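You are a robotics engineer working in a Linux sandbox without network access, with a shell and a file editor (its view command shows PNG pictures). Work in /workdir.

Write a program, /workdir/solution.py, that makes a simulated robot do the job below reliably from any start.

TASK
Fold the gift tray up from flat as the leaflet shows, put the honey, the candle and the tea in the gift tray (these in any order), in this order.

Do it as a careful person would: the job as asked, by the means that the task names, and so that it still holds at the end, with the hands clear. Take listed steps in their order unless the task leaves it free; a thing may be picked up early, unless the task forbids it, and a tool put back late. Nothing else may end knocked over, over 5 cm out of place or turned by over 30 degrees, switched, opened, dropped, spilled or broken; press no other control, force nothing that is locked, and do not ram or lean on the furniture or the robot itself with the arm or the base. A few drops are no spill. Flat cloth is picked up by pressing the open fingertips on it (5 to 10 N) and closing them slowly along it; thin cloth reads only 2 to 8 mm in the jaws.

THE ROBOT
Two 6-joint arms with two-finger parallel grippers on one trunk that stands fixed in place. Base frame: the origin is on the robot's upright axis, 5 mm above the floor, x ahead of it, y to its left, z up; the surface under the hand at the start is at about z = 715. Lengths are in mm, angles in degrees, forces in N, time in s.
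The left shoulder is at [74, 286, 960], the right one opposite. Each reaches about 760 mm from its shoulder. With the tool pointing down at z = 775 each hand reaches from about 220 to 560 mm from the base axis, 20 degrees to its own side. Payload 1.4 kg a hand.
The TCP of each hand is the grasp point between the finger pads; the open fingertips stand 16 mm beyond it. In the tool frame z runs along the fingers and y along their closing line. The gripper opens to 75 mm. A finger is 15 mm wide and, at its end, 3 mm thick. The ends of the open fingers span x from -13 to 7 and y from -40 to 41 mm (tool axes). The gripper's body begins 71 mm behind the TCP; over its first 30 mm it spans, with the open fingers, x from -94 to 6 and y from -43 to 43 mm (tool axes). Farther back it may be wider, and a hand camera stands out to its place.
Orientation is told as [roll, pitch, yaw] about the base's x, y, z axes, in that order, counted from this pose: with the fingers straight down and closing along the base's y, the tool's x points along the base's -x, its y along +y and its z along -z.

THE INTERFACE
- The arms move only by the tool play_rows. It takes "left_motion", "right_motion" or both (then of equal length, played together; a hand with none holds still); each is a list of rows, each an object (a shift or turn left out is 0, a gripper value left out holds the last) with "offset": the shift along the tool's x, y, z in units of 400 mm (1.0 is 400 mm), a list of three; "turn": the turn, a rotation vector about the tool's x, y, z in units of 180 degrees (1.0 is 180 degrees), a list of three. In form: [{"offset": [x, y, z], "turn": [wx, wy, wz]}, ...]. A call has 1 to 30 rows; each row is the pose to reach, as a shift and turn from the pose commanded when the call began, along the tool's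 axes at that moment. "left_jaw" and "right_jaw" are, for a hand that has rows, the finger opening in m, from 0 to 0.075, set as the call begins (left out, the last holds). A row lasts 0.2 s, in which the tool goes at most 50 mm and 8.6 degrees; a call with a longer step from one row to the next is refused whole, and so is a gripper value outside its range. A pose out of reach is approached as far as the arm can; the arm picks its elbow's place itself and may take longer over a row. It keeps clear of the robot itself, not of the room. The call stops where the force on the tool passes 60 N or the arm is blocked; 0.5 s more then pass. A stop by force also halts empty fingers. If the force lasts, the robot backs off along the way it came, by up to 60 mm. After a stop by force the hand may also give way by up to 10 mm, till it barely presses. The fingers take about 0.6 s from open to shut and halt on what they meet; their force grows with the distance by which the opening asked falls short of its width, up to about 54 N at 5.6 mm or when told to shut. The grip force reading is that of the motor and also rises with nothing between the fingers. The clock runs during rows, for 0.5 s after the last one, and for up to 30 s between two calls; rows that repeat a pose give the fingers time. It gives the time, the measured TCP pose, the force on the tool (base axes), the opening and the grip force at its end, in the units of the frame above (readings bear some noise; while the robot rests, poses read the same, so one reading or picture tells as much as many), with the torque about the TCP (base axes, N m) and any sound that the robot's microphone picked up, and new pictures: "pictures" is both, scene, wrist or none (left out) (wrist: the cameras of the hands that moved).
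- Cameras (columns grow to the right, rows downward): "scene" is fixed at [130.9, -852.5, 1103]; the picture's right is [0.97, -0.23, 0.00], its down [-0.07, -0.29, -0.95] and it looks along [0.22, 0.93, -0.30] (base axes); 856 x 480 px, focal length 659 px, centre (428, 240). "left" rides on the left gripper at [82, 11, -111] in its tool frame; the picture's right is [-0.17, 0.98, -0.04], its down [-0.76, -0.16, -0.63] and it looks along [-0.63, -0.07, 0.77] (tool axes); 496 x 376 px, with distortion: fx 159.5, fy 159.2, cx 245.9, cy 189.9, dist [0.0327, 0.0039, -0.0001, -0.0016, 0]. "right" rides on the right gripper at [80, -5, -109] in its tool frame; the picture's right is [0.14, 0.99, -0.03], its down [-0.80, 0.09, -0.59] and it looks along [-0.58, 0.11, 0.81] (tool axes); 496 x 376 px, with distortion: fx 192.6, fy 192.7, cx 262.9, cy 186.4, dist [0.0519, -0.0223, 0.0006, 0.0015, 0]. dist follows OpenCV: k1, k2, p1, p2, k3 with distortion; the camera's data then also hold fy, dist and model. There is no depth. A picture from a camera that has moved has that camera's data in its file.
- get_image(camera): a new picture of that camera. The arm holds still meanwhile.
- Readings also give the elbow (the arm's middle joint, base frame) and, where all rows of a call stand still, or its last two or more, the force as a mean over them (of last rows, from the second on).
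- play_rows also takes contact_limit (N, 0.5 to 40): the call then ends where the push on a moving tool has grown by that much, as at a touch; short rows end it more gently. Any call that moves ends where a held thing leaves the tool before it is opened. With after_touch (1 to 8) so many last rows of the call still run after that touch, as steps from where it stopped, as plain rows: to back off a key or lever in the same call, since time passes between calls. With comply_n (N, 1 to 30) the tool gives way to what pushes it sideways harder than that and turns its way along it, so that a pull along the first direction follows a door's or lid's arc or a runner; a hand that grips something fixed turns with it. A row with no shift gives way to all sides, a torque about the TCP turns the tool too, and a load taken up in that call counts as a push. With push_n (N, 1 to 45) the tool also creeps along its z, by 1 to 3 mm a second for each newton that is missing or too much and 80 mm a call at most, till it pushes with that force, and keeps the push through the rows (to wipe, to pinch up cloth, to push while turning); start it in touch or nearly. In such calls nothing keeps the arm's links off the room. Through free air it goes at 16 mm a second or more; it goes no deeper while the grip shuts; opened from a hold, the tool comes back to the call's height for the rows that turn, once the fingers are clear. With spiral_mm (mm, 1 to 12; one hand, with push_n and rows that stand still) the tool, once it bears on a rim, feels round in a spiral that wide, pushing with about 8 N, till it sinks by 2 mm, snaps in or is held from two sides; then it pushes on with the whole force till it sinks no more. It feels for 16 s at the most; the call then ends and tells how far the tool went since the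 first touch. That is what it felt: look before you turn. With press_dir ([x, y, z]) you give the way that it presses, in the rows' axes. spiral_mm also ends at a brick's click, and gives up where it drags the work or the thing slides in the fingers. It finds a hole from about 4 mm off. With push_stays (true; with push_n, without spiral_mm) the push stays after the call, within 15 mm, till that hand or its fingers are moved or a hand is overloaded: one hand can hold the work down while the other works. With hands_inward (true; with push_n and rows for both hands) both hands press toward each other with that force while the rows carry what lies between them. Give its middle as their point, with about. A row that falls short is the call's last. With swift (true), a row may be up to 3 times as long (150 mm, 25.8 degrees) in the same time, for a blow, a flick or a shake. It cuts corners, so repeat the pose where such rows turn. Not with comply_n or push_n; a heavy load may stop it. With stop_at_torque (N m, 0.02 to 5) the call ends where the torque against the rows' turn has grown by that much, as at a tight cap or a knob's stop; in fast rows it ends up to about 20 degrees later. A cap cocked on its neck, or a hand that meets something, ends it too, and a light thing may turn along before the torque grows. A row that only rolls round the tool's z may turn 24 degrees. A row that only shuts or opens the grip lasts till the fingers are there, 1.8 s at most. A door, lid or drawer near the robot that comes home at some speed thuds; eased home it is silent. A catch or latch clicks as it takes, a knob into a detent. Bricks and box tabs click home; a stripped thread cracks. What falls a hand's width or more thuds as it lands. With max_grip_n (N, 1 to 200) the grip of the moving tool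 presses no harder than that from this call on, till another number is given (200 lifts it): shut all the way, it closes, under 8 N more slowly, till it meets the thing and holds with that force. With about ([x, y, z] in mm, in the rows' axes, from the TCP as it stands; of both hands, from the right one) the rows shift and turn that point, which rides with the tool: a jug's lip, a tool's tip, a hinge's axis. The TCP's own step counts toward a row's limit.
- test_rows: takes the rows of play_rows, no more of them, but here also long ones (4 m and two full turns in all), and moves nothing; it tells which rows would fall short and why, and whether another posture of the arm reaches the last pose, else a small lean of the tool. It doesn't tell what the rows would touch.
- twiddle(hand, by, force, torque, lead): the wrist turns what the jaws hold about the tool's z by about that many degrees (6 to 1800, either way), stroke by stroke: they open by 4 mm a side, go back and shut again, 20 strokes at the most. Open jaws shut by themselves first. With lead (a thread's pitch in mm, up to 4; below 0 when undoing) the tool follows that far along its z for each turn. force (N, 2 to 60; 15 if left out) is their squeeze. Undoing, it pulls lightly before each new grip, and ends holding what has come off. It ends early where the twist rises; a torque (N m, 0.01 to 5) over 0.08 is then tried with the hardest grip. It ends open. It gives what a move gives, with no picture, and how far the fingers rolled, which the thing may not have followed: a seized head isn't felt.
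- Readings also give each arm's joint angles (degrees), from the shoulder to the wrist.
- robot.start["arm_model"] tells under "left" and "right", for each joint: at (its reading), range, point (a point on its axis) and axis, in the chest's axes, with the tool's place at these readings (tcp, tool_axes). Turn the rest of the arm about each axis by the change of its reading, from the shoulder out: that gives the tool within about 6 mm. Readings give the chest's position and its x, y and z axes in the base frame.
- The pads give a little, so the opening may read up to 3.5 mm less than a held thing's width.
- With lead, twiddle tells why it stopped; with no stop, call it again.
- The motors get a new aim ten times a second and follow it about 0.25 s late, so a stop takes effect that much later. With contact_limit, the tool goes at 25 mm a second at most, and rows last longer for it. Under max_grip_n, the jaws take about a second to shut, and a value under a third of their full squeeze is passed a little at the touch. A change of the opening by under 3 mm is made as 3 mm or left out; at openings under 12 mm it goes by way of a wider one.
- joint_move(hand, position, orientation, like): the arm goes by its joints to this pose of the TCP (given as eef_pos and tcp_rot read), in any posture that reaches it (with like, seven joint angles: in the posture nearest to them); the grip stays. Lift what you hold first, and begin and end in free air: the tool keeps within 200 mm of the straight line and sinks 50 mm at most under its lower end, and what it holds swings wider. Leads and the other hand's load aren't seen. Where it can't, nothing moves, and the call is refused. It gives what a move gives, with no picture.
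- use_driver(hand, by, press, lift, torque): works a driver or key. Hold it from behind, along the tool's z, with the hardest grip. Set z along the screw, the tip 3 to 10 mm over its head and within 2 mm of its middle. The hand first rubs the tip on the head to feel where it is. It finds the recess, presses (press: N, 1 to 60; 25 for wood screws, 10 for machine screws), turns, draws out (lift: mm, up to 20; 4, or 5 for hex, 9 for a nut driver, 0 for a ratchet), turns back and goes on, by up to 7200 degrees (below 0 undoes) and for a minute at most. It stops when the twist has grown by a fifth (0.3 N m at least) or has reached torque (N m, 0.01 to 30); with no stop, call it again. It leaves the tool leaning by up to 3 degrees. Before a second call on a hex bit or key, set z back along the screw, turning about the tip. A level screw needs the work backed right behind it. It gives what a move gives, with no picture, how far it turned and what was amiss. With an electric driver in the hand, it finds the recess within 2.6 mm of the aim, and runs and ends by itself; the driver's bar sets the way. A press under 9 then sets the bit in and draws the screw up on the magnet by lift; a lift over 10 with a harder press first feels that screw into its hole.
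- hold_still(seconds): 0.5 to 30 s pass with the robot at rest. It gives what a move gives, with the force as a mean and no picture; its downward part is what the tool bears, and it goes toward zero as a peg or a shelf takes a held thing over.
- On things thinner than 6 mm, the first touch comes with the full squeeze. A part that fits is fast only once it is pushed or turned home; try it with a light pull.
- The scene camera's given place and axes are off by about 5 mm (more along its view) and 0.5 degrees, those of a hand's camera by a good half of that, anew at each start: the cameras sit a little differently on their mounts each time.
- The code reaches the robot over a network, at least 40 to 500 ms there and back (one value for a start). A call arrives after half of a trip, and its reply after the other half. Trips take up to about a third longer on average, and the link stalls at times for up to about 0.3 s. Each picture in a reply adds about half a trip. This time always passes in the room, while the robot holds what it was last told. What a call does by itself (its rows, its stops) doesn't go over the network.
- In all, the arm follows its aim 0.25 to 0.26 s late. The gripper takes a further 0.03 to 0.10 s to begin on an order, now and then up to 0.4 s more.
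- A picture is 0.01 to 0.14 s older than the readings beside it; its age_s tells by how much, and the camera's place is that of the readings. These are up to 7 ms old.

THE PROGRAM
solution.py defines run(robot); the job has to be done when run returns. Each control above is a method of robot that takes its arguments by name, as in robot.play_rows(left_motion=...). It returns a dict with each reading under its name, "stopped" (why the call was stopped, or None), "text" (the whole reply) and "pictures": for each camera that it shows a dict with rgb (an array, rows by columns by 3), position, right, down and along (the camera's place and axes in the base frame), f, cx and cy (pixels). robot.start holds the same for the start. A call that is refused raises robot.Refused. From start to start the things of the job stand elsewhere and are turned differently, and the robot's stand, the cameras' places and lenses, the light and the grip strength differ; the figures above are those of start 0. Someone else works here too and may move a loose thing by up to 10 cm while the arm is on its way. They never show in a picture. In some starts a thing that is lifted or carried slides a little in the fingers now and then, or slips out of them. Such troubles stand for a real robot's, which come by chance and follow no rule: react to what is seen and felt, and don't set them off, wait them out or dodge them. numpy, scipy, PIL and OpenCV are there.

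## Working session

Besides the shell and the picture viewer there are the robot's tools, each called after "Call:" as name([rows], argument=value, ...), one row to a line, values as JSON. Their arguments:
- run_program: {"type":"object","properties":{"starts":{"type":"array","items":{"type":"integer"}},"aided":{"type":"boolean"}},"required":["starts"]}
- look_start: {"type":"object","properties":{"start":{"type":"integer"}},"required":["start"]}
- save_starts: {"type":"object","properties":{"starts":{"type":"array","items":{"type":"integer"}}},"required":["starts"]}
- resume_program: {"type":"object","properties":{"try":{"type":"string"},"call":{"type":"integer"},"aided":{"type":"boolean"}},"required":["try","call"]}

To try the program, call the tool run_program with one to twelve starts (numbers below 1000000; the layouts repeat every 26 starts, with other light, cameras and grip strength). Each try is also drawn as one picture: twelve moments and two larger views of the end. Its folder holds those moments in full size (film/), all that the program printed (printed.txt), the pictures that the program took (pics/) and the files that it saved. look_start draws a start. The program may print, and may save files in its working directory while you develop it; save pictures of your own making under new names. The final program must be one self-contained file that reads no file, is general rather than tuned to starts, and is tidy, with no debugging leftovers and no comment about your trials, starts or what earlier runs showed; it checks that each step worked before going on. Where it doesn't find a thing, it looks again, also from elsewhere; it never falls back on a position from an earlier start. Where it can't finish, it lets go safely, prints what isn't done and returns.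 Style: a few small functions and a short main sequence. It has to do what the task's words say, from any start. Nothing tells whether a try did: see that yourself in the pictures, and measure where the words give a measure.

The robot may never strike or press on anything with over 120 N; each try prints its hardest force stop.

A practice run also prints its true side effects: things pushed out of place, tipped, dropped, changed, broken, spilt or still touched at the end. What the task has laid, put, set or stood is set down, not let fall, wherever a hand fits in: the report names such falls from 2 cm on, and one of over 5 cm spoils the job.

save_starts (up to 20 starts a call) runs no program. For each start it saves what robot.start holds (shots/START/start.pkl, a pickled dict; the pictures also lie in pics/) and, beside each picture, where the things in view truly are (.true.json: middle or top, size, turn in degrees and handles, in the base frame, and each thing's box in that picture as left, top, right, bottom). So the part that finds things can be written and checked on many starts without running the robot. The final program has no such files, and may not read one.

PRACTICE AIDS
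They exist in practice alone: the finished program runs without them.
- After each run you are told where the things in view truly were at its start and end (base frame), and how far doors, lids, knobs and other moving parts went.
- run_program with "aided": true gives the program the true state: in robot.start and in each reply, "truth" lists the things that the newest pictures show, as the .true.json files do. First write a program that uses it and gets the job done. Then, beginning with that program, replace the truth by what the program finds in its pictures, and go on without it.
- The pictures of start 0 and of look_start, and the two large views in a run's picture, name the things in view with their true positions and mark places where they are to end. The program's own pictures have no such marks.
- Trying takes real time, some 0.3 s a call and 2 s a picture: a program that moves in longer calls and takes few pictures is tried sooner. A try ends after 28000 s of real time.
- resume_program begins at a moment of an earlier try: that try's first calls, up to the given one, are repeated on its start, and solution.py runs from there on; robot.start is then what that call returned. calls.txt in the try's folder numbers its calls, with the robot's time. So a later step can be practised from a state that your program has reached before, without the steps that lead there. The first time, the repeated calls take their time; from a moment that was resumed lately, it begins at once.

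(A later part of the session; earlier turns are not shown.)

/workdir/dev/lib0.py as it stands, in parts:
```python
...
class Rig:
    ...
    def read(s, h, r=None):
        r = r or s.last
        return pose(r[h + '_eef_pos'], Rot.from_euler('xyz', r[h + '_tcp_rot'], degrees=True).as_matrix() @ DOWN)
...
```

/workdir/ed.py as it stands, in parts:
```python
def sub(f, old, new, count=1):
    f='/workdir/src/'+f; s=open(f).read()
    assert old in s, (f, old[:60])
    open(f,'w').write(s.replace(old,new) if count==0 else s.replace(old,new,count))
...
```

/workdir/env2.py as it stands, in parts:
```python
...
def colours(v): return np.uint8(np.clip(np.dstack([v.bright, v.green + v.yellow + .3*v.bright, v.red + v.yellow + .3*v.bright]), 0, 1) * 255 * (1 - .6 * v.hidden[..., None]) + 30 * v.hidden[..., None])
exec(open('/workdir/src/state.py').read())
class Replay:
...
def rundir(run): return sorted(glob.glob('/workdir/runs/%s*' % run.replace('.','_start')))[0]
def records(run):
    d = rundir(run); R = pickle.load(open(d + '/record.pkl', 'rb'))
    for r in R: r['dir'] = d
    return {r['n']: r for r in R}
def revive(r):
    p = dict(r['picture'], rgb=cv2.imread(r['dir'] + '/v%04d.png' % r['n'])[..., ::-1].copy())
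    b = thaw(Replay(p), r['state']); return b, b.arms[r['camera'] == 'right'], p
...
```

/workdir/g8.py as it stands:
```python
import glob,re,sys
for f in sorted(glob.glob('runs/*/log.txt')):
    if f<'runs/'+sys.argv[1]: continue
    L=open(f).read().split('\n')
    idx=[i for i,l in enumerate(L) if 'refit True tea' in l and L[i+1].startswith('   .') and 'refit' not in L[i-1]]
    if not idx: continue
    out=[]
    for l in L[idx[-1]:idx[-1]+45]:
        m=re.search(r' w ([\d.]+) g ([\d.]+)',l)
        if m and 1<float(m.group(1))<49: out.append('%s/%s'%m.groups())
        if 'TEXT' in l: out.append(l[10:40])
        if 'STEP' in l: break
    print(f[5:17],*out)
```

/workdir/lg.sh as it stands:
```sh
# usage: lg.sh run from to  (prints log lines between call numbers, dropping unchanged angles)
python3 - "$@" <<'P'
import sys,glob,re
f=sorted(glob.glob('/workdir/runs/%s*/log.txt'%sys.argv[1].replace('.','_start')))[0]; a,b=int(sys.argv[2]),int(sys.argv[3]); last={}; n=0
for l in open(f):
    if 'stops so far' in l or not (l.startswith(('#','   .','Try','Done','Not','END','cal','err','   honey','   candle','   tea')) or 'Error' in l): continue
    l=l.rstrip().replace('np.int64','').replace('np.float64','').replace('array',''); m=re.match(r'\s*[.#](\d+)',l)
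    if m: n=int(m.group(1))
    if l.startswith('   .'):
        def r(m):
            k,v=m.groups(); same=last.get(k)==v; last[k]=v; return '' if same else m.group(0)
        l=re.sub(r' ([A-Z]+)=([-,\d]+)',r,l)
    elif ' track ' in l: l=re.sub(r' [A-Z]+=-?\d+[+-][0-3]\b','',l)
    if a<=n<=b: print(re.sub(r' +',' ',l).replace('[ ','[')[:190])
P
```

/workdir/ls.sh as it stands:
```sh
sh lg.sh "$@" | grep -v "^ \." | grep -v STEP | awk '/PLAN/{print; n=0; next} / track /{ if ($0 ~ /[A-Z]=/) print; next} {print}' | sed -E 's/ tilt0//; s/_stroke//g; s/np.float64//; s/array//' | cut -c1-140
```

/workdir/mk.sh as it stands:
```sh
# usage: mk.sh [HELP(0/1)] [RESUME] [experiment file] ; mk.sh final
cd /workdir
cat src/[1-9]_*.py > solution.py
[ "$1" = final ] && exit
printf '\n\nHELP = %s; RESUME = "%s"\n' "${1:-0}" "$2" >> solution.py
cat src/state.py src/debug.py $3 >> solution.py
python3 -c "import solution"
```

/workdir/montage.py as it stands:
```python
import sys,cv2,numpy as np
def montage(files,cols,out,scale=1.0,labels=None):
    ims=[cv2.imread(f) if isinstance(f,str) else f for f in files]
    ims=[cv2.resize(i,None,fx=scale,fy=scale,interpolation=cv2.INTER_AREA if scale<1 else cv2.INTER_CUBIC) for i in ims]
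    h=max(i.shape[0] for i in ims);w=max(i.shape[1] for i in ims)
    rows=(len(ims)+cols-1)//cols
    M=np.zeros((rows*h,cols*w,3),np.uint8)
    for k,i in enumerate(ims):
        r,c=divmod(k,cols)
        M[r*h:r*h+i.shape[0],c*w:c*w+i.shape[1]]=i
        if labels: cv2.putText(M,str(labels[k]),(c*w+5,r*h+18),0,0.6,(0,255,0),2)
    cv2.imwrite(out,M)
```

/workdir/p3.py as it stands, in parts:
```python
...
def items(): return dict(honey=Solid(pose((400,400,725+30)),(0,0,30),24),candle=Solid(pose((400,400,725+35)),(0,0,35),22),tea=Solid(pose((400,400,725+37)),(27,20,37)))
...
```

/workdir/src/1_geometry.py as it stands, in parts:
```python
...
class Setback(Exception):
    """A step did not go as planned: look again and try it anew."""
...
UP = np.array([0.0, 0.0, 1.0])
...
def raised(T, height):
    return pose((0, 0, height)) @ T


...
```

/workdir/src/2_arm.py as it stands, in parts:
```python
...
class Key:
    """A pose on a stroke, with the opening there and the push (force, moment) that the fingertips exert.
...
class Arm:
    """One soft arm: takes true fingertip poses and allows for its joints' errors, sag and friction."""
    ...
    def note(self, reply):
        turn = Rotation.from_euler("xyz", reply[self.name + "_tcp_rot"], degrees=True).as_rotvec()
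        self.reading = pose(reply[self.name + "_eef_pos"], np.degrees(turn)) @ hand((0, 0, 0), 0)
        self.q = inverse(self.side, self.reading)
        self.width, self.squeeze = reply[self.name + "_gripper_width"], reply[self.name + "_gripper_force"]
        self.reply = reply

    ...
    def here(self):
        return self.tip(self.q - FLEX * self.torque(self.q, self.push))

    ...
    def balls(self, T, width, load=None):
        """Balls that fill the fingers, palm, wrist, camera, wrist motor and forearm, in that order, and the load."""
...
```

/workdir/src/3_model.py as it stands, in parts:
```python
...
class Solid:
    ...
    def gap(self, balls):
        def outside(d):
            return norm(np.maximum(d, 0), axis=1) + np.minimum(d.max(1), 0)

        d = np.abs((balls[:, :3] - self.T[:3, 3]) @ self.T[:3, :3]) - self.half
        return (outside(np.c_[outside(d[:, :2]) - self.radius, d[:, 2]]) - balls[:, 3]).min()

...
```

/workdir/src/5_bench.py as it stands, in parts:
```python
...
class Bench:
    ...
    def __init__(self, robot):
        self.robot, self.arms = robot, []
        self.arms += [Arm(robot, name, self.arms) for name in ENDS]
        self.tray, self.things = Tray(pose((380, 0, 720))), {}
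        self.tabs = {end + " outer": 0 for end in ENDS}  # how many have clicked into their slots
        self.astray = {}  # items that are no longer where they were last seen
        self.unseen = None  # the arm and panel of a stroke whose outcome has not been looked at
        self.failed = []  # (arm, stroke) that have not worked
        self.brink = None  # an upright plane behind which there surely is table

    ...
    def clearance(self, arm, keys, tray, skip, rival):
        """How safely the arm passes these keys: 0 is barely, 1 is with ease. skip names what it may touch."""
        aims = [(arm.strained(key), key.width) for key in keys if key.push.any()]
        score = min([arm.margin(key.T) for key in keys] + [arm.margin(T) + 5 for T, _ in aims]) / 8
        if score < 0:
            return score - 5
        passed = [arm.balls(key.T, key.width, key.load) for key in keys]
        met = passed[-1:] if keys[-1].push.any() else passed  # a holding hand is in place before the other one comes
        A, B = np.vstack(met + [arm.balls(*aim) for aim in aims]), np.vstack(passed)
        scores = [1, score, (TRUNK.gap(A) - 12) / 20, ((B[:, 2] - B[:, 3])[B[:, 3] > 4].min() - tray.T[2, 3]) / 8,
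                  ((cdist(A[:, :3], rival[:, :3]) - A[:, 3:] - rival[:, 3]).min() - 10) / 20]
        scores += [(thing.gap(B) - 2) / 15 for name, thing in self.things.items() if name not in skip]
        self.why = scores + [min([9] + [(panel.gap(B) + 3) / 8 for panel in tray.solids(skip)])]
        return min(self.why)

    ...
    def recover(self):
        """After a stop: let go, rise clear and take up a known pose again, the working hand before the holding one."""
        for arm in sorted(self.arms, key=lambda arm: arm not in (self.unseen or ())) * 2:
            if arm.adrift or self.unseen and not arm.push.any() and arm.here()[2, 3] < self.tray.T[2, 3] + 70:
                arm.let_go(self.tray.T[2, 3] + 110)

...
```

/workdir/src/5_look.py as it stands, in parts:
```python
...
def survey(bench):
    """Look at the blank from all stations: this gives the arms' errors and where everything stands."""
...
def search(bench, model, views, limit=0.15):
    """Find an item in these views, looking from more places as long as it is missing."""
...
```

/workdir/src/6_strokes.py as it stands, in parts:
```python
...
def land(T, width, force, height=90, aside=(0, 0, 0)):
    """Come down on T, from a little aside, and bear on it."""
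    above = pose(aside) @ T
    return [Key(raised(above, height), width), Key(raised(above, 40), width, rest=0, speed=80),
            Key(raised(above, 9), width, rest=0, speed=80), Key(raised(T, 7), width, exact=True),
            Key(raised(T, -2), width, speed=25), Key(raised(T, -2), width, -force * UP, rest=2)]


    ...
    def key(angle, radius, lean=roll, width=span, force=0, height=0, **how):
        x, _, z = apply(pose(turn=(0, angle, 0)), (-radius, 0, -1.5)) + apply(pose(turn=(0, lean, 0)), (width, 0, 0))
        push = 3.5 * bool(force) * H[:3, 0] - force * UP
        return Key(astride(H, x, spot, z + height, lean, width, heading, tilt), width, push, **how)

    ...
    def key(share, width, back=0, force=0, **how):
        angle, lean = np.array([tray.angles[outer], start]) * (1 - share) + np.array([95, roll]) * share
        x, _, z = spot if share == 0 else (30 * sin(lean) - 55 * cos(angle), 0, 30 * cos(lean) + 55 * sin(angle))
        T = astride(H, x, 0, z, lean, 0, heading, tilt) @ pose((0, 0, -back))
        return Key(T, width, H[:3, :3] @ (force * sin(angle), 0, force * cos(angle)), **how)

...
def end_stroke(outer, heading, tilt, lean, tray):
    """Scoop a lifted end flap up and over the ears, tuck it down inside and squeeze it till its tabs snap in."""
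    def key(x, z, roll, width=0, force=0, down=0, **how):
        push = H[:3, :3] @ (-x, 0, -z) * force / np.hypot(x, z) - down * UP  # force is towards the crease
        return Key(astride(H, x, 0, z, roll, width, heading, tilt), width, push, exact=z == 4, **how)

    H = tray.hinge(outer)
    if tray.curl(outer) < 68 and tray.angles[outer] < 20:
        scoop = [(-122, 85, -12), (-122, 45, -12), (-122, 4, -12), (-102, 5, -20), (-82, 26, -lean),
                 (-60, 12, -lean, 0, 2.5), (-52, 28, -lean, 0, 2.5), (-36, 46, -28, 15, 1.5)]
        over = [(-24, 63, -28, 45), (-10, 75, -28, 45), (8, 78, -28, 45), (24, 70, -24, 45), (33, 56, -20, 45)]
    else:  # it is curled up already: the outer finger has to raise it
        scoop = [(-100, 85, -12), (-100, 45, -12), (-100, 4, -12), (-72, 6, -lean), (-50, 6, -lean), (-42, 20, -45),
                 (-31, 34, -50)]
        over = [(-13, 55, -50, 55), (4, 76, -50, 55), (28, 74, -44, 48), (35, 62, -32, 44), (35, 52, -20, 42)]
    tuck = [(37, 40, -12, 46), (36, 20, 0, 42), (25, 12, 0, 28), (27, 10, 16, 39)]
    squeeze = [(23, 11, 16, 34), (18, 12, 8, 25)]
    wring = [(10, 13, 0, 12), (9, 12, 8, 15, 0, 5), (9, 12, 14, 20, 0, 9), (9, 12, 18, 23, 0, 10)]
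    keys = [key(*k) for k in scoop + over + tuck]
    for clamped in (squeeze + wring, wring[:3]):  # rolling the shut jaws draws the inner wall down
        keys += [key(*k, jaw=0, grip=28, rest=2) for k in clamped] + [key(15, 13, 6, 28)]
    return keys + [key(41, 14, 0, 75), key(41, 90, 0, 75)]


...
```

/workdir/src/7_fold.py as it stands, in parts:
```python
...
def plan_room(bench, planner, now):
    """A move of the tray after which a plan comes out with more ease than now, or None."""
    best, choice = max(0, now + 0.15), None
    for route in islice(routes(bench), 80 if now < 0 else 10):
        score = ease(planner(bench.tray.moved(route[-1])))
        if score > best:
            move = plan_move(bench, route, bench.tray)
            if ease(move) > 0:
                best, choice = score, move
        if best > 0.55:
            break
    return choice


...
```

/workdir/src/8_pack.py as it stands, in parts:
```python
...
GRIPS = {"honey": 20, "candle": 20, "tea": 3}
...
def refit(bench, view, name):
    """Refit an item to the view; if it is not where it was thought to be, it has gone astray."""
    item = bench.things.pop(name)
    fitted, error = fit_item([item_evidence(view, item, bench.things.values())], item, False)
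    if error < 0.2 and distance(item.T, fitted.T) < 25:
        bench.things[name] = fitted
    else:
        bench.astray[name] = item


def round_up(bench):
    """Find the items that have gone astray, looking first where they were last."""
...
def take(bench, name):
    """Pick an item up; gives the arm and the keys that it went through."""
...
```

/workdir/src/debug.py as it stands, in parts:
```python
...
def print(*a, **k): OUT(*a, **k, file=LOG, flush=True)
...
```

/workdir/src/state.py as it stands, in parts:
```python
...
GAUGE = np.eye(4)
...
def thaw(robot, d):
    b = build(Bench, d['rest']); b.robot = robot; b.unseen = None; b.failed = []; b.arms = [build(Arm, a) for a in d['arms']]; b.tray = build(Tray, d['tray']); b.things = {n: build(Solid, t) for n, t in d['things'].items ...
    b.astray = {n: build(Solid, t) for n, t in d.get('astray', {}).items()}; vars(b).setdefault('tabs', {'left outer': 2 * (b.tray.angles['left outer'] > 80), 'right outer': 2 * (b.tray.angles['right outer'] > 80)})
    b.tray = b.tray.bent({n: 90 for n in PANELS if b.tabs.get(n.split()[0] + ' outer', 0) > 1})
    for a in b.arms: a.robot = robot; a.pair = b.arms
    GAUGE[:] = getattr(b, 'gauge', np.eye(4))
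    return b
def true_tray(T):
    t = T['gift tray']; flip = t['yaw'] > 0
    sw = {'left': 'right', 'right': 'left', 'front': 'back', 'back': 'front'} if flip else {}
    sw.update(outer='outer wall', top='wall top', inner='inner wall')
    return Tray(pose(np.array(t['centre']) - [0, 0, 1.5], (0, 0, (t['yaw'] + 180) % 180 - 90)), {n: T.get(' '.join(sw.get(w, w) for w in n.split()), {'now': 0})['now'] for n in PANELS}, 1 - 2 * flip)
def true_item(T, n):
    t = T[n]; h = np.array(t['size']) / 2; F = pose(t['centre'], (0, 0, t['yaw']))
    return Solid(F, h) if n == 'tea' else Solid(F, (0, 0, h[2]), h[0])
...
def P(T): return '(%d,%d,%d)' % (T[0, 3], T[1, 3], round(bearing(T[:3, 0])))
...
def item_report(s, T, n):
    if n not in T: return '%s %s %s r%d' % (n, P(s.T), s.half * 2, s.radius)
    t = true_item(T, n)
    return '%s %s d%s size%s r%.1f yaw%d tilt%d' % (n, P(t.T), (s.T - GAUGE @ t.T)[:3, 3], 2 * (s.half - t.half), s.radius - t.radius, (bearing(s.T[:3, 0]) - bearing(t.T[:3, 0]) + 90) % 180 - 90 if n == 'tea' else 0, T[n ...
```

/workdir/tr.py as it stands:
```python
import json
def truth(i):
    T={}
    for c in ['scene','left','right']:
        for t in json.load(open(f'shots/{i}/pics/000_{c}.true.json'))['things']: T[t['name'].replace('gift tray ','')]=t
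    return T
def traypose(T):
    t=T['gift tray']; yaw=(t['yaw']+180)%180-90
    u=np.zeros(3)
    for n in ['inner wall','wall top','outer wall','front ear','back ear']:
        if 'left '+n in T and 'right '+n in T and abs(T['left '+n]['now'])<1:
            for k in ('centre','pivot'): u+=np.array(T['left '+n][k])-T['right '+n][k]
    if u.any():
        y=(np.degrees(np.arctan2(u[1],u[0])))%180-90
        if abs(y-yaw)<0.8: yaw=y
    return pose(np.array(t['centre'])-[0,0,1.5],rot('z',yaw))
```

View /workdir/runs/096_start50/film.png

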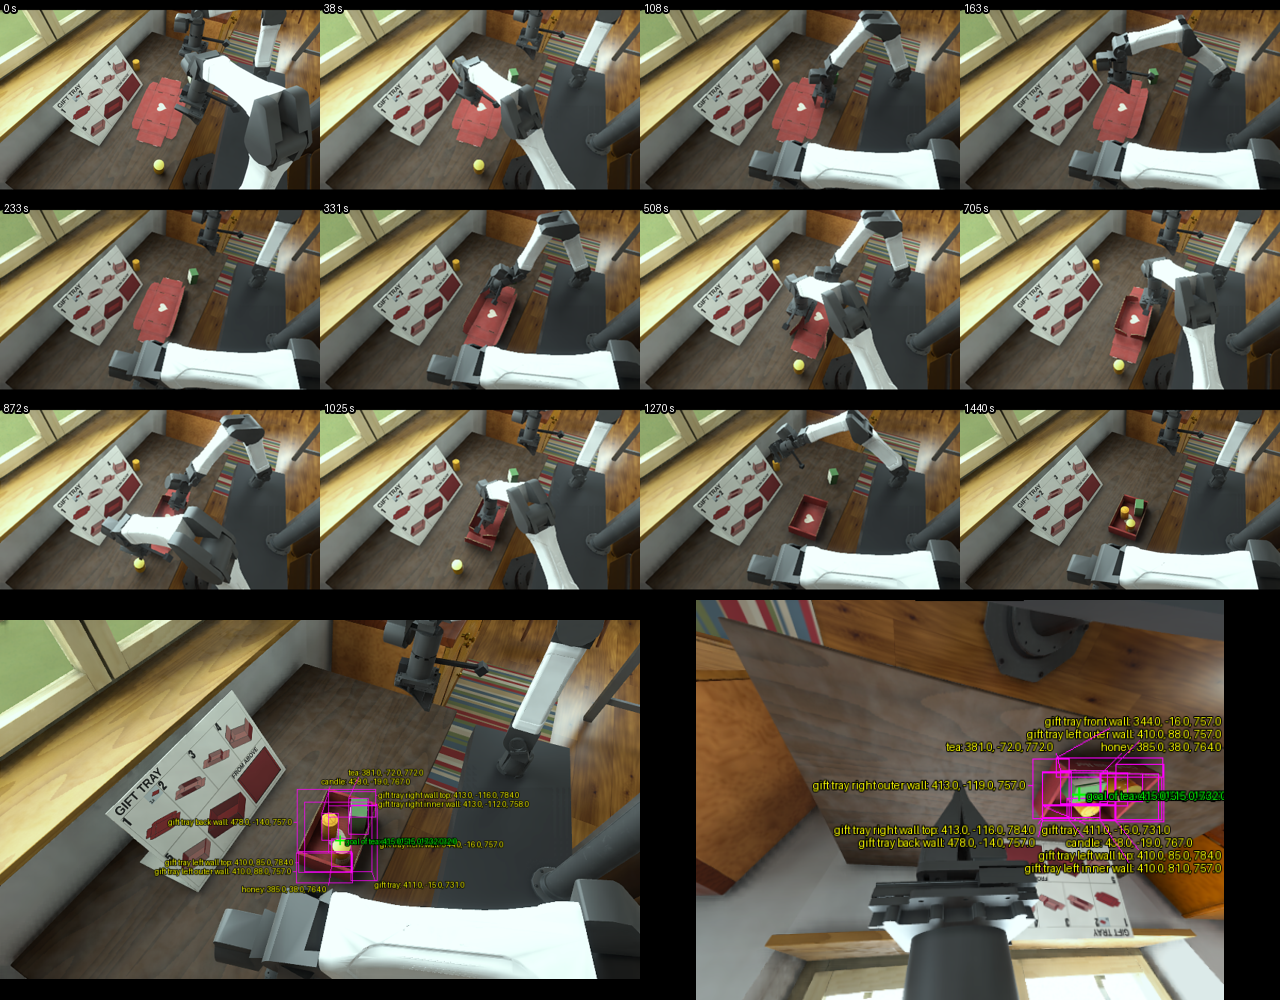

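```bash
cd /workdir; grep -H 'refit False' runs/096*/log.txt | cut -c1-150; python3 g8.py 096 | cut -c1-150; for s in 40 45 50; do echo == $s; grep -h -B14 "stopped.*force" runs/096_start$s/log.txt | grep PLAN | head -1 | cut -c1-150; grep -h -m1 -B3 -A1 "stopped.*force" runs/096_start$s/log.txt | cut -c1-170; done
```

```text
runs/096_start26/log.txt:#591 refit False tea (337,-262,41) d[ 48.9 -66.5   0.4] size[ 0.9  1.  -0.3] r0.0 yaw0 tilt0
runs/096_start45/log.txt:#680 refit False tea (381,-235,-97) d[13.5 23.3 -3.5] size[ 2.2 -0.2 -6. ] r0.0 yaw7 tilt0
runs/096_start50/log.txt:#740 refit False honey (446,268,1) d[-74.3 -32.5   0.5] size[0.  0.  0.1] r0.0 yaw0 tilt0
096_start26/ 48.0/0.1 44.8/0.0 42.0/0.0 stopped in row 2 (right hand): 37.2/47.4 37.2/47.4 37.2/47.5 37.2/47.1 37.2/47.0 37.2/47.2 37.2/47.2 37.2/47.1
096_start27/ 46.0/0.0 43.0/0.0 stopped in row 2 (right hand): 42.2/6.6 42.2/6.6 42.2/6.4 42.2/6.7 42.2/6.4 42.2/6.8 42.2/7.1 42.2/6.6 42.2/6.7 42.2/6.
096_start38/ 48.8/0.1 45.6/0.0 44.8/0.0 41.6/0.0 39.6/5.6 39.6/5.9 39.6/5.6 39.6/5.3 39.6/6.5 39.6/6.1 39.6/5.5 39.6/5.8 39.6/5.8
096_start40/ 47.4/0.1 44.3/0.0 42.2/3.7 42.2/3.5 42.2/3.6 42.2/3.5 42.2/3.3 42.2/3.3 42.2/3.7 42.2/3.6 41.9/3.6
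096_start45/ 47.6/0.0 44.4/0.0 41.5/0.2 38.0/3.2 38.0/2.9 38.0/3.3 38.0/2.9 38.0/3.4 38.0/2.8 38.0/2.8 38.0/3.5 38.3/3.9
096_start50/ 46.1/0.3 45.1/0.1 41.0/0.1 39.4/6.7 39.4/6.7 39.4/6.2 39.4/6.9 39.4/6.8 39.4/6.4 39.4/6.8 39.4/6.5 39.4/6.6
== 40
#114 t257 PLAN 1.0 r wall_stroke ['back wall', 0, 90, 0, 40]
   .120 r [94 -1  6] err [-2 -1 -2] F [ 0  1 -2] w 62.6 g 0.0 (376,-151,-7) FW=76 BW=10
   .121 r [98  0  9] err [2 0 1] F [ 0  0 -2] w 62.6 g 0.0 (376,-151,-7) FW=76 BW=10
   .122 r [99  1  2] err [4 1 3] F [1 0 2] w 62.6 g 0.1 (376,-151,-7) FW=76 BW=10
#123 TEXT stopped in row 3 (right hand): the force on the tool passed its limit at 60 N (the readings are from after the stop); the commanded pose is now the measured one
   .123 r [97 -1 -3] err [0 0 0] F [1 0 3] w 62.6 g 0.1 (375,-151,-7) FW=76 BW=10
== 45
#330 t706 PLAN 1.0 r hold_stroke [] + 1.0 l nudge_stroke ['left outer', 10, 90, 0, 8]
   .337 r [ -1 -61   8] err [-1  1 -2] F [ 0 -1 -1] w 0.0 g 38.4 (336,108,10) FW=91 BW=87 LFE=88 LBE=80 RFE=86 RBE=81
   .338 r [  3 -61  13] err [3 1 3] F [ 3  4 -1] w 0.0 g 38.1 (336,108,10) FW=91 BW=87 LFE=88 LBE=80 RFE=86 RBE=81
   .339 r [  1 -61   5] err [1 1 4] F [-1 -1  1] w 0.0 g 38.0 (336,108,10) FW=91 BW=87 LFE=88 LBE=80 RFE=86 RBE=81
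#340 TEXT stopped in row 3 (right hand): the force on the tool passed its limit at 60 N (the readings are from after the stop); the commanded pose is now the measured one
   .340 r [  1 -61   0] err [0 0 0] F [1 0 0] w 0.0 g 0.0 (335,108,10) FW=91 BW=87 LFE=88 LBE=80 RFE=86 RBE=81
== 50
#585 TEXT heard: click, click
   .585 r [   4 -100   19] err [4 4 3] F [-4 -6 12] w 13.4 g 31.9 (411,-16,1) FW=86 BW=88 LFE=77 LBE=80 LT=84 LI=2 RFE=90 RBE=90 RO=90 RT=80 RI=100
   .586 r [   3 -101   19] err [3 4 2] F [-3 -8 12] w 15.4 g 30.9 (411,-16,1) FW=86 BW=88 LFE=77 LBE=80 LT=84 LI=2 RFE=90 RBE=90 RO=90 RT=82 RI=98
#587 TEXT stopped in row 2 (right hand): the force on the tool passed its limit at 60 N (the readings are from after the stop); the commanded pose is now the measured one
   .587 r [   0 -102    4] err [0 0 0] F [-1  0  3] w 28.2 g 0.3 (411,-16,1) FW=87 BW=88 LFE=77 LBE=80 LT=84 LI=2 RFE=89 RBE=89 RO=90 RT=81 RI=97
```

```bash
cd /workdir && grep -h -o "passed its limit at [0-9]* N" runs/*/log.txt runs/*/printed.txt | sort | uniq -c; sh lg.sh 096.26 612 622 | cut -c1-170; grep -h -A2 "^61[5-9]" runs/096_start26/calls.txt | cut -c1-200 | head -8; python3 - <<'E'
exec(open('/workdir/env2.py').read())
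R=records('096.45'); last=None
for n,r in R.items():
    t=r['truth'].get('tea'); c=t and tuple(np.round(t['centre'][:2]).tolist())
    if c!=last: print(n,c,t and t['yaw'],r['by'][-3:])
    last=c
E
```

```text
      2 passed its limit at 110 N
     24 passed its limit at 60 N
      2 passed its limit at 63 N
 .612 r [-34 -252 37] err [1 0 1] F [-3 -1 1] w 60.8 g 0.0 (381,-15,-2)
 .613 r [-34 -251 37] err [1 0 1] F [-3 -1 2] w 58.0 g 0.0 (381,-15,-2)
 .614 r [-34 -252 37] err [1 0 1] F [-3 -1 1] w 54.0 g 0.0 (381,-15,-2)
 .615 r [-34 -251 37] err [1 0 1] F [-2 0 1] w 51.2 g 0.2 (381,-15,-2)
 .616 r [-34 -252 37] err [1 0 1] F [-2 -1 2] w 48.0 g 0.1 (381,-15,-2)
 .617 r [-34 -251 37] err [1 0 1] F [-3 -1 0] w 44.8 g 0.0 (381,-15,-2)
 .618 r [-34 -252 37] err [1 0 1] F [-3 -1 1] w 42.0 g 0.0 (381,-15,-2)
#619 TEXT stopped in row 2 (right hand): the held thing left the tool; the commanded pose is now the measured one
 .620 r [-34 -252 37] err [1 0 1] F [3 1 1] w 37.2 g 47.4 (381,-15,-2) T=-35,-250,-3,0
 .620 r [-34 -252 37] err [1 0 1] F [3 1 1] w 37.2 g 47.4 (381,-15,-2)
 .621 r [-36 -252 119] err [-1 0 -2] F [0 0 -2] w 37.2 g 47.5 (381,-15,-2) T=-36,-250,79,0
 .622 r [18 0 111] err [-3 0 -3] F [-5 -4 0] w 37.2 g 47.1 (381,-15,-2) T=23,-1,71,0
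615 1161.5 s play_rows
616 1162.6 s play_rows
617 1163.7 s play_rows
618 1164.7 s play_rows
619 1166.3 s play_rows
620 1167.2 s play_rows
621 1169.6 s play_rows
11 (390.0, -208.0) -89.0 ['repeat', 'survey', 'find_blank']
461 (381.0, -235.0) -97.0 ['perform', 'inspect', 'track']
710 (406.0, 29.0) 166.0 ['pack_next', 'carry', 'track']
720 (408.0, 28.0) 166.0 ['carry', 'inspect', 'track']
```

```bash
cd /workdir && cat > g12.py <<'E'
exec(open('/workdir/env2.py').read())
import re
for d in sorted(glob.glob('runs/*/record.pkl')):
    d=d[:-11]
    if d<'runs/'+sys.argv[1]: continue
    try: R=pickle.load(open(d+'/record.pkl','rb'))
    except Exception: continue
    S=[tuple(r['truth']['tea']['size']) for r in R if 'tea' in r.get('truth',{})]
    L=[l for l in open(d+'/log.txt') if re.search(r' T=-?\d+,-?\d+,[2-9]\d',l)]
    if S and L: print(d[5:],S[0],S[-1] if S[-1]!=S[0] else '',re.search(r' w ([\d.]+) g ([\d.]+)',L[0]).groups())
print(R[-1]['truth']['tea'])
E
python3 g12.py 064; grep -l "passed its limit at 110" runs/*/log.txt
```

```text
064_start0 (54.0, 39.0, 72.0)  ('37.6', '3.7')
066_start3 (59.0, 43.0, 79.0)  ('42.2', '6.6')
066_start6 (55.0, 40.0, 79.0)  ('39.1', '6.3')
066_start7 (56.0, 41.0, 73.0)  ('31.3', '5.4')
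075_start11 (51.0, 37.0, 71.0)  ('36.6', '6.4')
075_start8 (55.0, 40.0, 75.0)  ('39.2', '7.0')
075_start9 (52.0, 38.0, 78.0)  ('37.2', '4.8')
091_start16 (51.0, 37.0, 69.0)  ('36.4', '5.0')
091_start17 (59.0, 43.0, 79.0)  ('42.2', '5.6')
091_start20 (57.0, 41.0, 80.0)  ('41.0', '5.0')
093_start21 (52.0, 38.0, 71.0)  ('37.4', '6.8')
094_start18 (57.0, 42.0, 78.0)  ('36.6', '5.3')
094_start19 (54.0, 40.0, 80.0)  ('38.1', '3.0')
094_start22 (57.0, 42.0, 80.0)  ('41.4', '4.5')
094_start23 (54.0, 40.0, 79.0)  ('39.5', '4.4')
094_start24 (56.0, 40.0, 79.0)  ('39.6', '6.8')
094_start25 (55.0, 40.0, 73.0)  ('36.5', '6.4')
096_start26 (54.0, 39.0, 72.0)  ('37.2', '47.5')
096_start27 (59.0, 43.0, 72.0)  ('42.2', '6.4')
096_start38 (55.0, 40.0, 78.0)  ('39.6', '5.9')
096_start40 (59.0, 43.0, 81.0)  ('42.2', '3.5')
096_start45 (54.0, 40.0, 80.0)  ('38.0', '2.9')
096_start50 (56.0, 40.0, 79.0)  ('39.4', '6.7')
{'name': 'tea', 'centre': [381.0, -72.0, 772.0], 'size': [56.0, 40.0, 79.0], 'yaw': -74.0, 'tilt': 0, 'foot_top_z': [732.0, 811.0]}
runs/054_start1/log.txt
```

```bash
cd /workdir && cat > exp.py <<'E'
def experiment(b):
    b.recover(); survey(b)
    plain = Arm.close_on
    def close_on(s, key):
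        true = b.robot.truth['tea']['size'][1]
        for d in np.arange(1.2, -2.6, -0.2):
            out = []
            for j in (true + d + 9.6, true + d + 6.4, true + d + 3.2, true + d, true + d, true + d):
                r = b.robot.play_rows(**{s.name + '_motion': [{}] * 2, s.name + '_jaw': j / 1000, 'max_grip_n': 3}); s.note(r)
                out.append('%.1f:%.1f/%.1f%s%s' % (j, s.width, s.squeeze, 'S' * bool(r['stopped']), 'CRACK' * ('crack' in r['text'])))
            print('JAW', *out[2:])
        raise Setback('over')
    Arm.close_on = close_on
    for _ in range(3):
        try:
            round_up(b); take(b, 'tea')
        except Setback as e:
            if 'over' in str(e): break
            b.recover()
E
sh mk.sh 0 "" exp.py
```

```text
(no output)
```

Call:
run_program(starts=[26], aided=true)

```text
start 26: the program ran to its end; ended at 247 s after 165 calls; force stops 0; side effects: gift tea is still touched; picture: runs/097_start26/film.png
truly, at the start (base frame, mm): gift tray middle [276.0, -35.0, 717.0], turned -84.0 degrees; honey middle [377.0, 306.0, 744.0], turned 10.0 degrees; gift tray inside top [280.0, -34.0, 718.0], turned -84.0 degrees; candle middle [443.0, -270.0, 750.0], turned 9.0 degrees; tea middle [383.0, -327.0, 751.0], turned 41.0 degrees; gift tray right inner wall middle [295.0, -223.0, 717.0], turned to 0.0 degrees (shut 90.0, open 0.0); gift tray left outer wall middle [263.0, 95.0, 717.0], turned to 0.0 degrees (shut 90.0, open 0.0); gift tray right wall top middle [292.0, -194.0, 717.0], turned to 0.0 degrees (shut 90.0, open 0.0); gift tray left wall top middle [260.0, 124.0, 717.0], turned to 0.0 degrees (shut 90.0, open 0.0); gift tray right outer wall middle [289.0, -164.0, 717.0],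 turned to 0.0 degrees (shut 90.0, open 0.0); gift tray left back ear middle [355.0, 103.0, 717.0], turned to 0.0 degrees (shut 90.0, open 0.0); gift tray left front ear middle [172.0, 85.0, 717.0], turned to 0.0 degrees (shut 90.0, open 0.0); gift tray left inner wall middle [257.0, 154.0, 717.0], turned to 0.0 degrees (shut 90.0, open 0.0); gift tray back wall middle [369.0, -25.0, 717.0], turned to 0.0 degrees (shut 90.0, open 0.0); gift tray right back ear middle [381.0, -154.0, 717.0], turned to 0.0 degrees (shut 90.0, open 0.0); gift tray front wall middle [184.0, -44.0, 717.0], turned to 0.0 degrees (shut 90.0, open 0.0)
truly, at the end (base frame, mm): gift tray middle [276.0, -35.0, 717.0], turned -84.0 degrees; honey middle [377.0, 306.0, 744.0], turned 10.0 degrees; gift tray inside top [280.0, -34.0, 718.0], turned -84.0 degrees; candle middle [443.0, -270.0, 750.0], turned 9.0 degrees; tea middle [383.0, -327.0, 751.0], turned 41.0 degrees; gift tray right inner wall middle [295.0, -223.0, 717.0], turned to 0.0 degrees (shut 90.0, open 0.0); gift tray right wall top middle [292.0, -194.0, 717.0], turned to 0.0 degrees (shut 90.0, open 0.0); gift tray right back ear middle [381.0, -154.0, 717.0], turned to 0.0 degrees (shut 90.0, open 0.0); gift tray right outer wall middle [289.0, -164.0, 717.0], turned to 0.0 degrees (shut 90.0, open 0.0); gift tray right front ear middle [198.0, -173.0, 717.0], turned to 0.0 degrees (shut 90.0, open 0.0); gift tray left inner wall middle [257.0, 154.0, 717.0], turned to 0.0 degrees (shut 90.0, open 0.0); gift tray back wall middle [369.0, -25.0, 717.0], turned to 0.0 degrees (shut 90.0, open 0.0); gift tray left wall top middle [260.0, 124.0, 717.0], turned to 0.0 degrees (shut 90.0, open 0.0); gift tray left back ear middle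 [355.0, 103.0, 717.0], turned to 0.0 degrees (shut 90.0, open 0.0); gift tray left outer wall middle [263.0, 95.0, 717.0], turned to 0.0 degrees (shut 90.0, open 0.0); gift tray front wall middle [184.0, -44.0, 717.0], turned to 0.0 degrees (shut 90.0, open 0.0)
truly, parts that move: gift tray right inner wall turns from 90 (shut) to 0 (open) degrees: 0 at the start, 0 to 0 on the way, 0 at the end; gift tray left outer wall turns from 90 (shut) to 0 (open) degrees: 0 at the start, 0 to 0 on the way, 0 at the end; gift tray right wall top turns from 90 (shut) to 0 (open) degrees: 0 at the start, 0 to 0 on the way, 0 at the end; gift tray left wall top turns from 90 (shut) to 0 (open) degrees: 0 at the start, 0 to 0 on the way, 0 at the end; gift tray right outer wall turns from 90 (shut) to 0 (open) degrees: 0 at the start, 0 to 0 on the way, 0 at the end; gift tray left back ear turns from 90 (shut) to 0 (open) degrees: 0 at the start, 0 to 0 on the way, 0 at the end; gift tray left front ear turns from 90 (shut) to 0 (open) degrees: 0 at the start, 0 to 0 on the way, 0 at the end; gift tray left inner wall turns from 90 (shut) to 0 (open) degrees: 0 at the start, 0 to 0 on the way, 0 at the end
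END calls 165 time 246.8 cpu 45
```

```bash
cd /workdir && grep JAW runs/097_start26/log.txt
```

```text
JAW 43.4:41.6/0.1 40.2:41.2/0.0 40.2:41.2/0.0 40.2:41.2/0.1
JAW 43.2:43.2/0.0 40.0:40.0/0.1 40.0:40.0/0.0 40.0:40.0/0.1
JAW 43.0:43.2/0.1 39.8:40.0/0.0 39.8:40.0/0.1 39.8:40.0/0.3
JAW 42.8:43.2/0.1 39.6:40.0/0.0 39.6:40.0/0.0 39.6:40.0/0.0
JAW 42.6:43.2/0.0 39.4:40.0/0.0 39.4:40.0/0.0 39.4:40.0/0.0
JAW 42.4:43.2/0.2 39.2:39.2/0.1 39.2:39.2/0.0 39.2:39.2/0.1
JAW 42.2:42.4/0.1 39.0:39.2/0.1 39.0:39.2/0.1 39.0:39.2/0.0
JAW 42.0:41.2/0.1 38.8:38.8/3.2 38.8:38.8/3.0 38.8:38.8/3.1
JAW 41.8:41.6/0.0 38.6:38.8/0.5 38.6:38.8/0.6 38.6:38.8/0.7
JAW 41.6:40.8/0.2 38.4:38.4/8.5 38.4:38.4/9.2 38.4:38.4/8.2
JAW 41.4:41.6/0.0 38.2:38.8/2.3 38.2:38.8/1.4 38.2:38.8/2.0
JAW 41.2:42.0/0.1 38.0:37.2/47.2S 38.0:37.2/47.4 38.0:37.2/47.1
JAW 41.0:41.2/0.0 37.8:38.8/3.1 37.8:38.8/4.3 37.8:38.8/3.3
JAW 40.8:40.8/0.0 37.6:38.4/6.6 37.6:38.4/6.4 37.6:38.4/6.7
JAW 40.6:39.6/0.0 37.4:38.4/6.8 37.4:38.4/6.1 37.4:38.4/5.7
JAW 40.4:40.8/0.1 37.2:38.4/5.7 37.2:38.4/5.4 37.2:38.4/5.5
JAW 40.2:39.6/0.0 37.0:38.4/6.4 37.0:38.4/6.1 37.0:38.4/5.9
JAW 40.0:39.6/0.1 36.8:38.4/6.6 36.8:38.4/6.4 36.8:38.4/6.7
JAW 39.8:39.6/0.1 36.6:38.4/6.3 36.6:38.4/6.2 36.6:38.4/6.4
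```

```bash
cd /workdir && sh ls.sh 096.45 0 480 | grep PLAN | cut -c1-130; python3 - <<'E'
exec(open('/workdir/env2.py').read())
R=records('096.45')
for n,r in R.items():
    if 60<n<470: print(n,P(true_tray(r['truth']).T),end=' ')
E
```

```text
#43 t78 PLAN 1.0 l wall ['back wall', 35, 90, 0, 40]
#63 t152 PLAN 1.0 l wall ['back wall', 35, 90, 0, 40]
#79 t187 PLAN 1.0 l wall ['back wall', 70, 90, 0, 40]
#96 t223 PLAN 1.0 l grip ['back wall', 0, 90, 0]
#110 t254 PLAN 1.0 l grip ['back wall', 0, 90, 0]
#125 t288 PLAN 0.7 l wall ['front wall', -70, -90, 0, 40]
#143 t325 PLAN 0.9 l wall ['front wall', -70, -90, 0, 40]
#159 t359 PLAN 1.0 l wall ['front wall', -35, -90, 0, 40]
#174 t392 PLAN 0.5 r hold [] + 0.9 l crease ['front wall', (85.0), -90, 20, 22]
#201 t443 PLAN 0.4 l hold [] + 0.8 r crease ['back wall', (85.0), -90, 10, 22]
#230 t501 PLAN 0.3 r hold [] + 0.3 l ear ['left front ear', (75), 0, ([24., 0.])]
#254 t558 PLAN 0.6 r hold [] + 0.9 l ear ['left back ear', (30), 0, ([-12., 0.])]
#263 t582 PLAN 0.6 l hold [] + 0.8 r ear ['right front ear', (-75), 0, ([8.5, -8.5])]
#285 t631 PLAN 0.7 l hold [] + 0.8 r ear ['right back ear', (-30), 45, ([-0., -12.])]
#294 t654 PLAN 1.0 l prop ['front wall', 0, -90, 0]
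#314 t685 PLAN 1.0 l prop ['back wall', 0, 90, 0]
#330 t706 PLAN 1.0 r hold [] + 1.0 l nudge ['left outer', 10, 90, 0, 8]
#353 t744 PLAN 1.0 l prop ['front wall', 0, -90, 0]
#371 t769 PLAN 1.0 l prop ['back wall', 0, 90, 0]
#387 t790 PLAN 1.0 l hold [] + 1.0 r nudge ['right outer', 10, -90, 10, 8]
#410 t827 PLAN 0.5 l hold [] + 0.2 r end ['right outer', -90, 20, 42]
#471 t940 PLAN 1.0 r hold [] + 1.0 l nudge ['left outer', 10, 90, 0, 8]
63 (296,69,35) 65 (296,69,35) 79 (296,69,35) 81 (296,69,35) 96 (296,69,35) 98 (296,69,35) 110 (342,71,-1) 112 (342,71,-1) 125 (339,111,11) 127 (339,111,11) 143 (337,110,10) 145 (337,110,10) 159 (337,110,10) 161 (337,110,10) 174 (336,110,10) 177 (336,110,10) 186 (336,110,10) 201 (336,110,10) 207 (336,110,10) 215 (336,110,10) 230 (336,109,10) 236 (336,109,10) 246 (336,109,10) 254 (336,109,10) 256 (336,109,10) 263 (336,109,10) 269 (336,109,10) 278 (336,109,10) 285 (336,109,10) 287 (336,109,10) 294 (336,109,10) 299 (336,109,10) 314 (335,108,10) 316 (335,108,10) 330 (336,108,10) 333 (336,108,10) 353 (335,108,10) 355 (335,108,10) 371 (333,108,10) 373 (333,108,10) 387 (335,108,10) 389 (335,108,10) 399 (335,108,10) 410 (335,108,10) 415 (335,108,10) 425 (335,107,10) 461 (330,102,8) 
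```

```bash
cd /workdir && cat > g13.py <<'E'
exec(open('/workdir/env2.py').read())
run,a,z,name=sys.argv[1],int(sys.argv[2]),int(sys.argv[3]),sys.argv[4]
R=records(run); r=R[max(n for n in R if n<=a)]; b,_,p=revive(r); it=true_item(r['truth'],name); it.T=GAUGE@it.T
print(item_report(b.things[name],r['truth'],name))
for d in pickle.load(open(rundir(run)+'/data.pkl','rb')):
    if a<=d['n']<=z:
        arm=b.arms[d['side']<0]; arm.q=d['q']; arm.push=d['push']; B=arm.balls(arm.here(),d['w']); G=[it.gap(x[None]) for x in B]
        if min(G)<25: print(d['n'],arm.name,'%d ball %d est %d'%(min(G),np.argmin(G),b.things[name].gap(B)),B[np.argmin(G)],np.array(d['F']))
E
python3 g13.py 096.45 410 461 tea; sh lg.sh 096.45 425 436 | cut -c1-120
```

```text
tea (390,-208,-89) d[ 4.5 -3.7 -3.5] size[ 2.2 -0.2 -6. ] r0.0 yaw0 tilt0
428 right 7 ball 32 est 14 [ 366.9 -172.8  813.3   12. ] [0.9 0.1 0.8]
429 right 8 ball 32 est 15 [ 368.6 -171.2  814.2   12. ] [-1.8 -0.6  2.2]
430 right 8 ball 32 est 15 [ 370.7 -172.5  814.7   12. ] [-2.5 -0.7  1.7]
431 right 8 ball 32 est 15 [ 368.4 -171.5  813.7   12. ] [1.3 0.1 0.1]
432 right 10 ball 32 est 15 [ 366.6 -165.5  807.7   12. ] [0.  1.2 1.5]
433 right -2 ball 29 est 3 [ 393.  -177.4  804.5   12. ] [ 0.8 -0.5  2. ]
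434 right 17 ball 38 est 21 [ 368.1 -155.3  837.1   31. ] [-0.8 -5.3  3.2]
#425 track (335,107,10) d[0. -0.4 -0.4] -1.9 tilt0 RT=32+4 RI=3-4
 .426 r [-1 -226 86] err [-1 0 -2] F [3 0 -2] w 0.0 g 0.1 (335,107,10)
 .427 r [-2 -226 48] err [-2 -1 -1] F [0 0 1] w 0.0 g 0.0 (335,107,10)
 .428 r [-4 -227 6] err [-4 -1 -2] F [1 0 1] w 0.0 g 0.2 (335,107,10)
 .429 r [-1 -225 7] err [-1 1 -1] F [-2 0 2] w 0.0 g 0.1 (335,107,10)
 .430 r [1 -226 8] err [1 -1 0] F [-3 0 2] w 0.0 g 0.1 (335,107,10)
 .431 r [-1 -225 6] err [-1 0 -1] F [1 0 0] w 0.0 g 0.1 (335,107,10)
 .432 r [-2 -208 8] err [-2 -2 0] F [0 1 2] w 0.0 g 0.0 (335,107,10)
 .433 r [-1 -192 26] err [-1 -5 -3] F [1 -1 2] w 0.0 g 0.1 (335,107,10) RO=1 RT=39 RI=6
 .434 r [3 -168 16] err [3 -3 1] F [-2 -5 3] w 0.0 g 0.0 (335,107,10) RT=56 RI=9
 .435 r [3 -164 27] err [3 -7 -4] F [1 -4 -1] w 0.0 g 0.0 (335,107,10) RO=9 RT=57
 .436 r [3 -156 41] err [3 -9 -4] F [0 -4 0] w 14.8 g 0.0 (335,107,10) FW=90 RO=27 RT=66 RI=10
```

```bash
cd /workdir && cat > e1.py <<'E'
from ed import *
sub('6_strokes.py','''            Key(raised(T, -2), width, speed=25), Key(raised(T, -2), width, -force * UP, rest=2)]''','''            Key(raised(T, -2), width, speed=25), Key(raised(T, -2), width, -4 * UP),
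            Key(raised(T, -2), width, -force * UP, rest=2)]''')
sub('6_strokes.py','''for k in clamped] + [key(15, 13, 6, 28)]''','''for k in clamped + [clamped[-1][:4]]] + [key(15, 13, 6, 28)]''')
sub('5_bench.py','''        scores += [(thing.gap(B) - 2) / 15 for name, thing in self.things.items() if name not in skip]''','''        scores += [(thing.gap(B) - 2) / (30 if name in self.vague else 15)
                   for name, thing in self.things.items() if name not in skip]''')
sub('5_bench.py','''        self.unseen = None  #''','''        self.vague = set(GRIPS)  # items that have been seen from afar only
        self.unseen = None  #''')
sub('8_pack.py','''        bench.things[name] = fitted
''','''        bench.things[name] = fitted
        bench.vague.discard(name)
''')
sub('7_fold.py','80 if now < 0 else 10','80 if now < 0 else 25')
sub('state.py',"b.unseen = None; b.failed = [];","b.unseen = None; b.failed = []; vars(b).setdefault('vague', set());")
E
python3 e1.py; (timeout 570 python3 c9.py "range(0,26,2)" > /tmp/a.txt 2>&1 & timeout 570 python3 c9.py "range(1,26,2)" > /tmp/b.txt 2>&1; wait); cat /tmp/a.txt /tmp/b.txt | sort -n | sed 's/  */ /g'
```

```text
0 (276,-35,5) g>(381,-15,0) [FW hold 0.1 k6 rival 42-12] g>(351,-15,23) fwc:0.3 [BW hold 0.2 k0 rival 41-44] g>(381,-15,0) [LBE ear_ 0.2 k1 leaflet 19] g>(381,-15,11) loe:0.4 ron:0.3 [RO end_ -0.5 k2 candle 17] g>(381,25,0) 125s
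1 (331,6,-36) g>(376,6,0) [FW hold 0.1 k1 rival 42-25] g>(376,6,-12) fwc:0.3 g>(376,6,0) 74s
2 (343,-14,-1) g>(388,-14,-1) [FW hold 0.2 k7 rival 15-19] fwc:0.2 loe:0.4 roe:0.4 72s
3 (402,82,0) [FW hold 0.0 k1 rival 42-42] g>(372,82,-12) fwc:0.4 rfee:0.3 roe:0.3 g>(387,42,0) 76s
4 (386,106,-13) g>(386,66,-1) [FW hold 0.1 k1 rival 42-42] g>(386,106,-13) fwc:0.3 loe:0.3 g>(386,66,-1) 75s
5 (424,81,-8) g>(394,41,-2) [FW hold 0.1 k1 rival 42-42] g>(394,101,-14) fwc:0.3 loe:0.3 g>(379,61,-2) 70s
6 (446,70,0) g>(416,50,0) [FW hold 0.1 k5 rival 15-6] g>(446,50,-24) fwc:0.3 [RO end_ -0.0 k16 panel 23] g>(416,90,11) g>(401,70,0) 99s
7 (457,69,5) g>(412,89,5) [FW hold 0.1 k5 rival 15-6] g>(412,169,-12) fwc:0.3 lbee:0.4 [RO end_ -0.0 k16 panel 23] g>(412,49,5) 92s
8 (349,48,15) g>(364,68,3) [FW hold 0.0 k1 rival 42-42] g>(319,148,3) fwc:0.3 [RO hold 0.2 k0 rival 25-44] g>(349,68,-14) g>(379,48,-2) 140s
9 (353,17,-8) g>(383,17,-2) [FW hold 0.1 k1 rival 42-42] fwc:0.1 roe:0.3 72s
11 (396,-99,-6) g>(381,-19,0) [FW hold 0.1 k7 rival 15-19] fwc:0.1 [LBE ear_ -0.1 k1 honey 16] g>(381,21,0) 81s
13 (333,-120,-14) g>(378,-60,-2) [FW hold 0.0 k5 rival 15-6] g>(348,-120,9) fwc:0.4 [LFE ear_ -0.4 k1 trunk 42] g>(378,-60,-2) rbee:0.4 loe:0.3 82s
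```

```bash
cd /workdir && for s in 26 27 38 40 50; do echo == $s; sh ls.sh 096.$s 0 900 | grep PLAN | sed 's/ \[[^+]*\]//g; s/#[0-9]* t[0-9]* PLAN//; s/ 1.0//g; s/ + / +/; s/ hold/H/' | tr '\n' ';'; echo; done
```

```text
== 26
 l wall; l wall; l wall; l grip; r wall; l wall; 0.9 l wall; 0.5 lH +r crease; 0.4 rH +0.8 l crease; rH +l ear; rH +0.8 l ear; 0.7 lH +r ear; 0.5 lH +r ear; l prop; l prop; rH +l nudge; 0.9 rH +0.8 l end; lH +0.7 r nudge; 0.7 lH +0.6 r end; l grip; l seat; r seat;
== 27
 l wall; l wall; r wall; l grip; l wall; l wall; 0.9 l wall; 0.3 lH +r crease; 0.4 rH +0.8 l crease; 0.7 rH +l ear; 0.9 rH +0.8 l ear; lH +r ear; lH +r ear; l prop; l prop; rH +l nudge; rH +l end; lH +r nudge; lH +r end; l seat; r seat;
== 38
 l wall; l wall; l wall; l grip; l wall; l wall; l wall; 0.5 rH +l crease; 0.5 rH +l crease; 0.5 rH +l crease; 0.5 rH +l crease; 0.4 rH +0.8 l crease; rH +l ear; 0.8 rH +l ear; lH +r ear; 0.9 lH +r ear; l prop; l prop; rH +l nudge; 0.9 rH +l end; lH +0.6 r nudge; l grip; 0.8 lH +0.9 r end; l grip; l seat; r seat;
== 40
 r wall; r wall; r wall; r wall; r wall; r wall; r wall; 0.5 lH +r crease; 0.7 lH +0.8 r crease; rH +l ear; 0.6 rH +0.5 l ear; r grip; lH +r ear; 0.4 lH +r ear; r prop; r prop; rH +l nudge; 0.5 rH +0.8 l end; lH +r nudge; 0.9 lH +r end; l seat; r seat;
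== 50
 r wall; r wall; r wall; r wall; l grip; r wall; r wall; r wall; r wall; 0.4 lH +r crease; 0.4 rH +0.8 l crease; 0.6 rH +0.9 l ear; rH +l ear; l grip; lH +r ear; 0.5 lH +r ear; l prop; l prop; l grip; rH +0.6 l nudge; l grip; rH +l end; l prop; r prop; lH +r nudge; lH +r end; 0.7 rH +l hoist; rH +0.5 l end; l seat; r seat;
```

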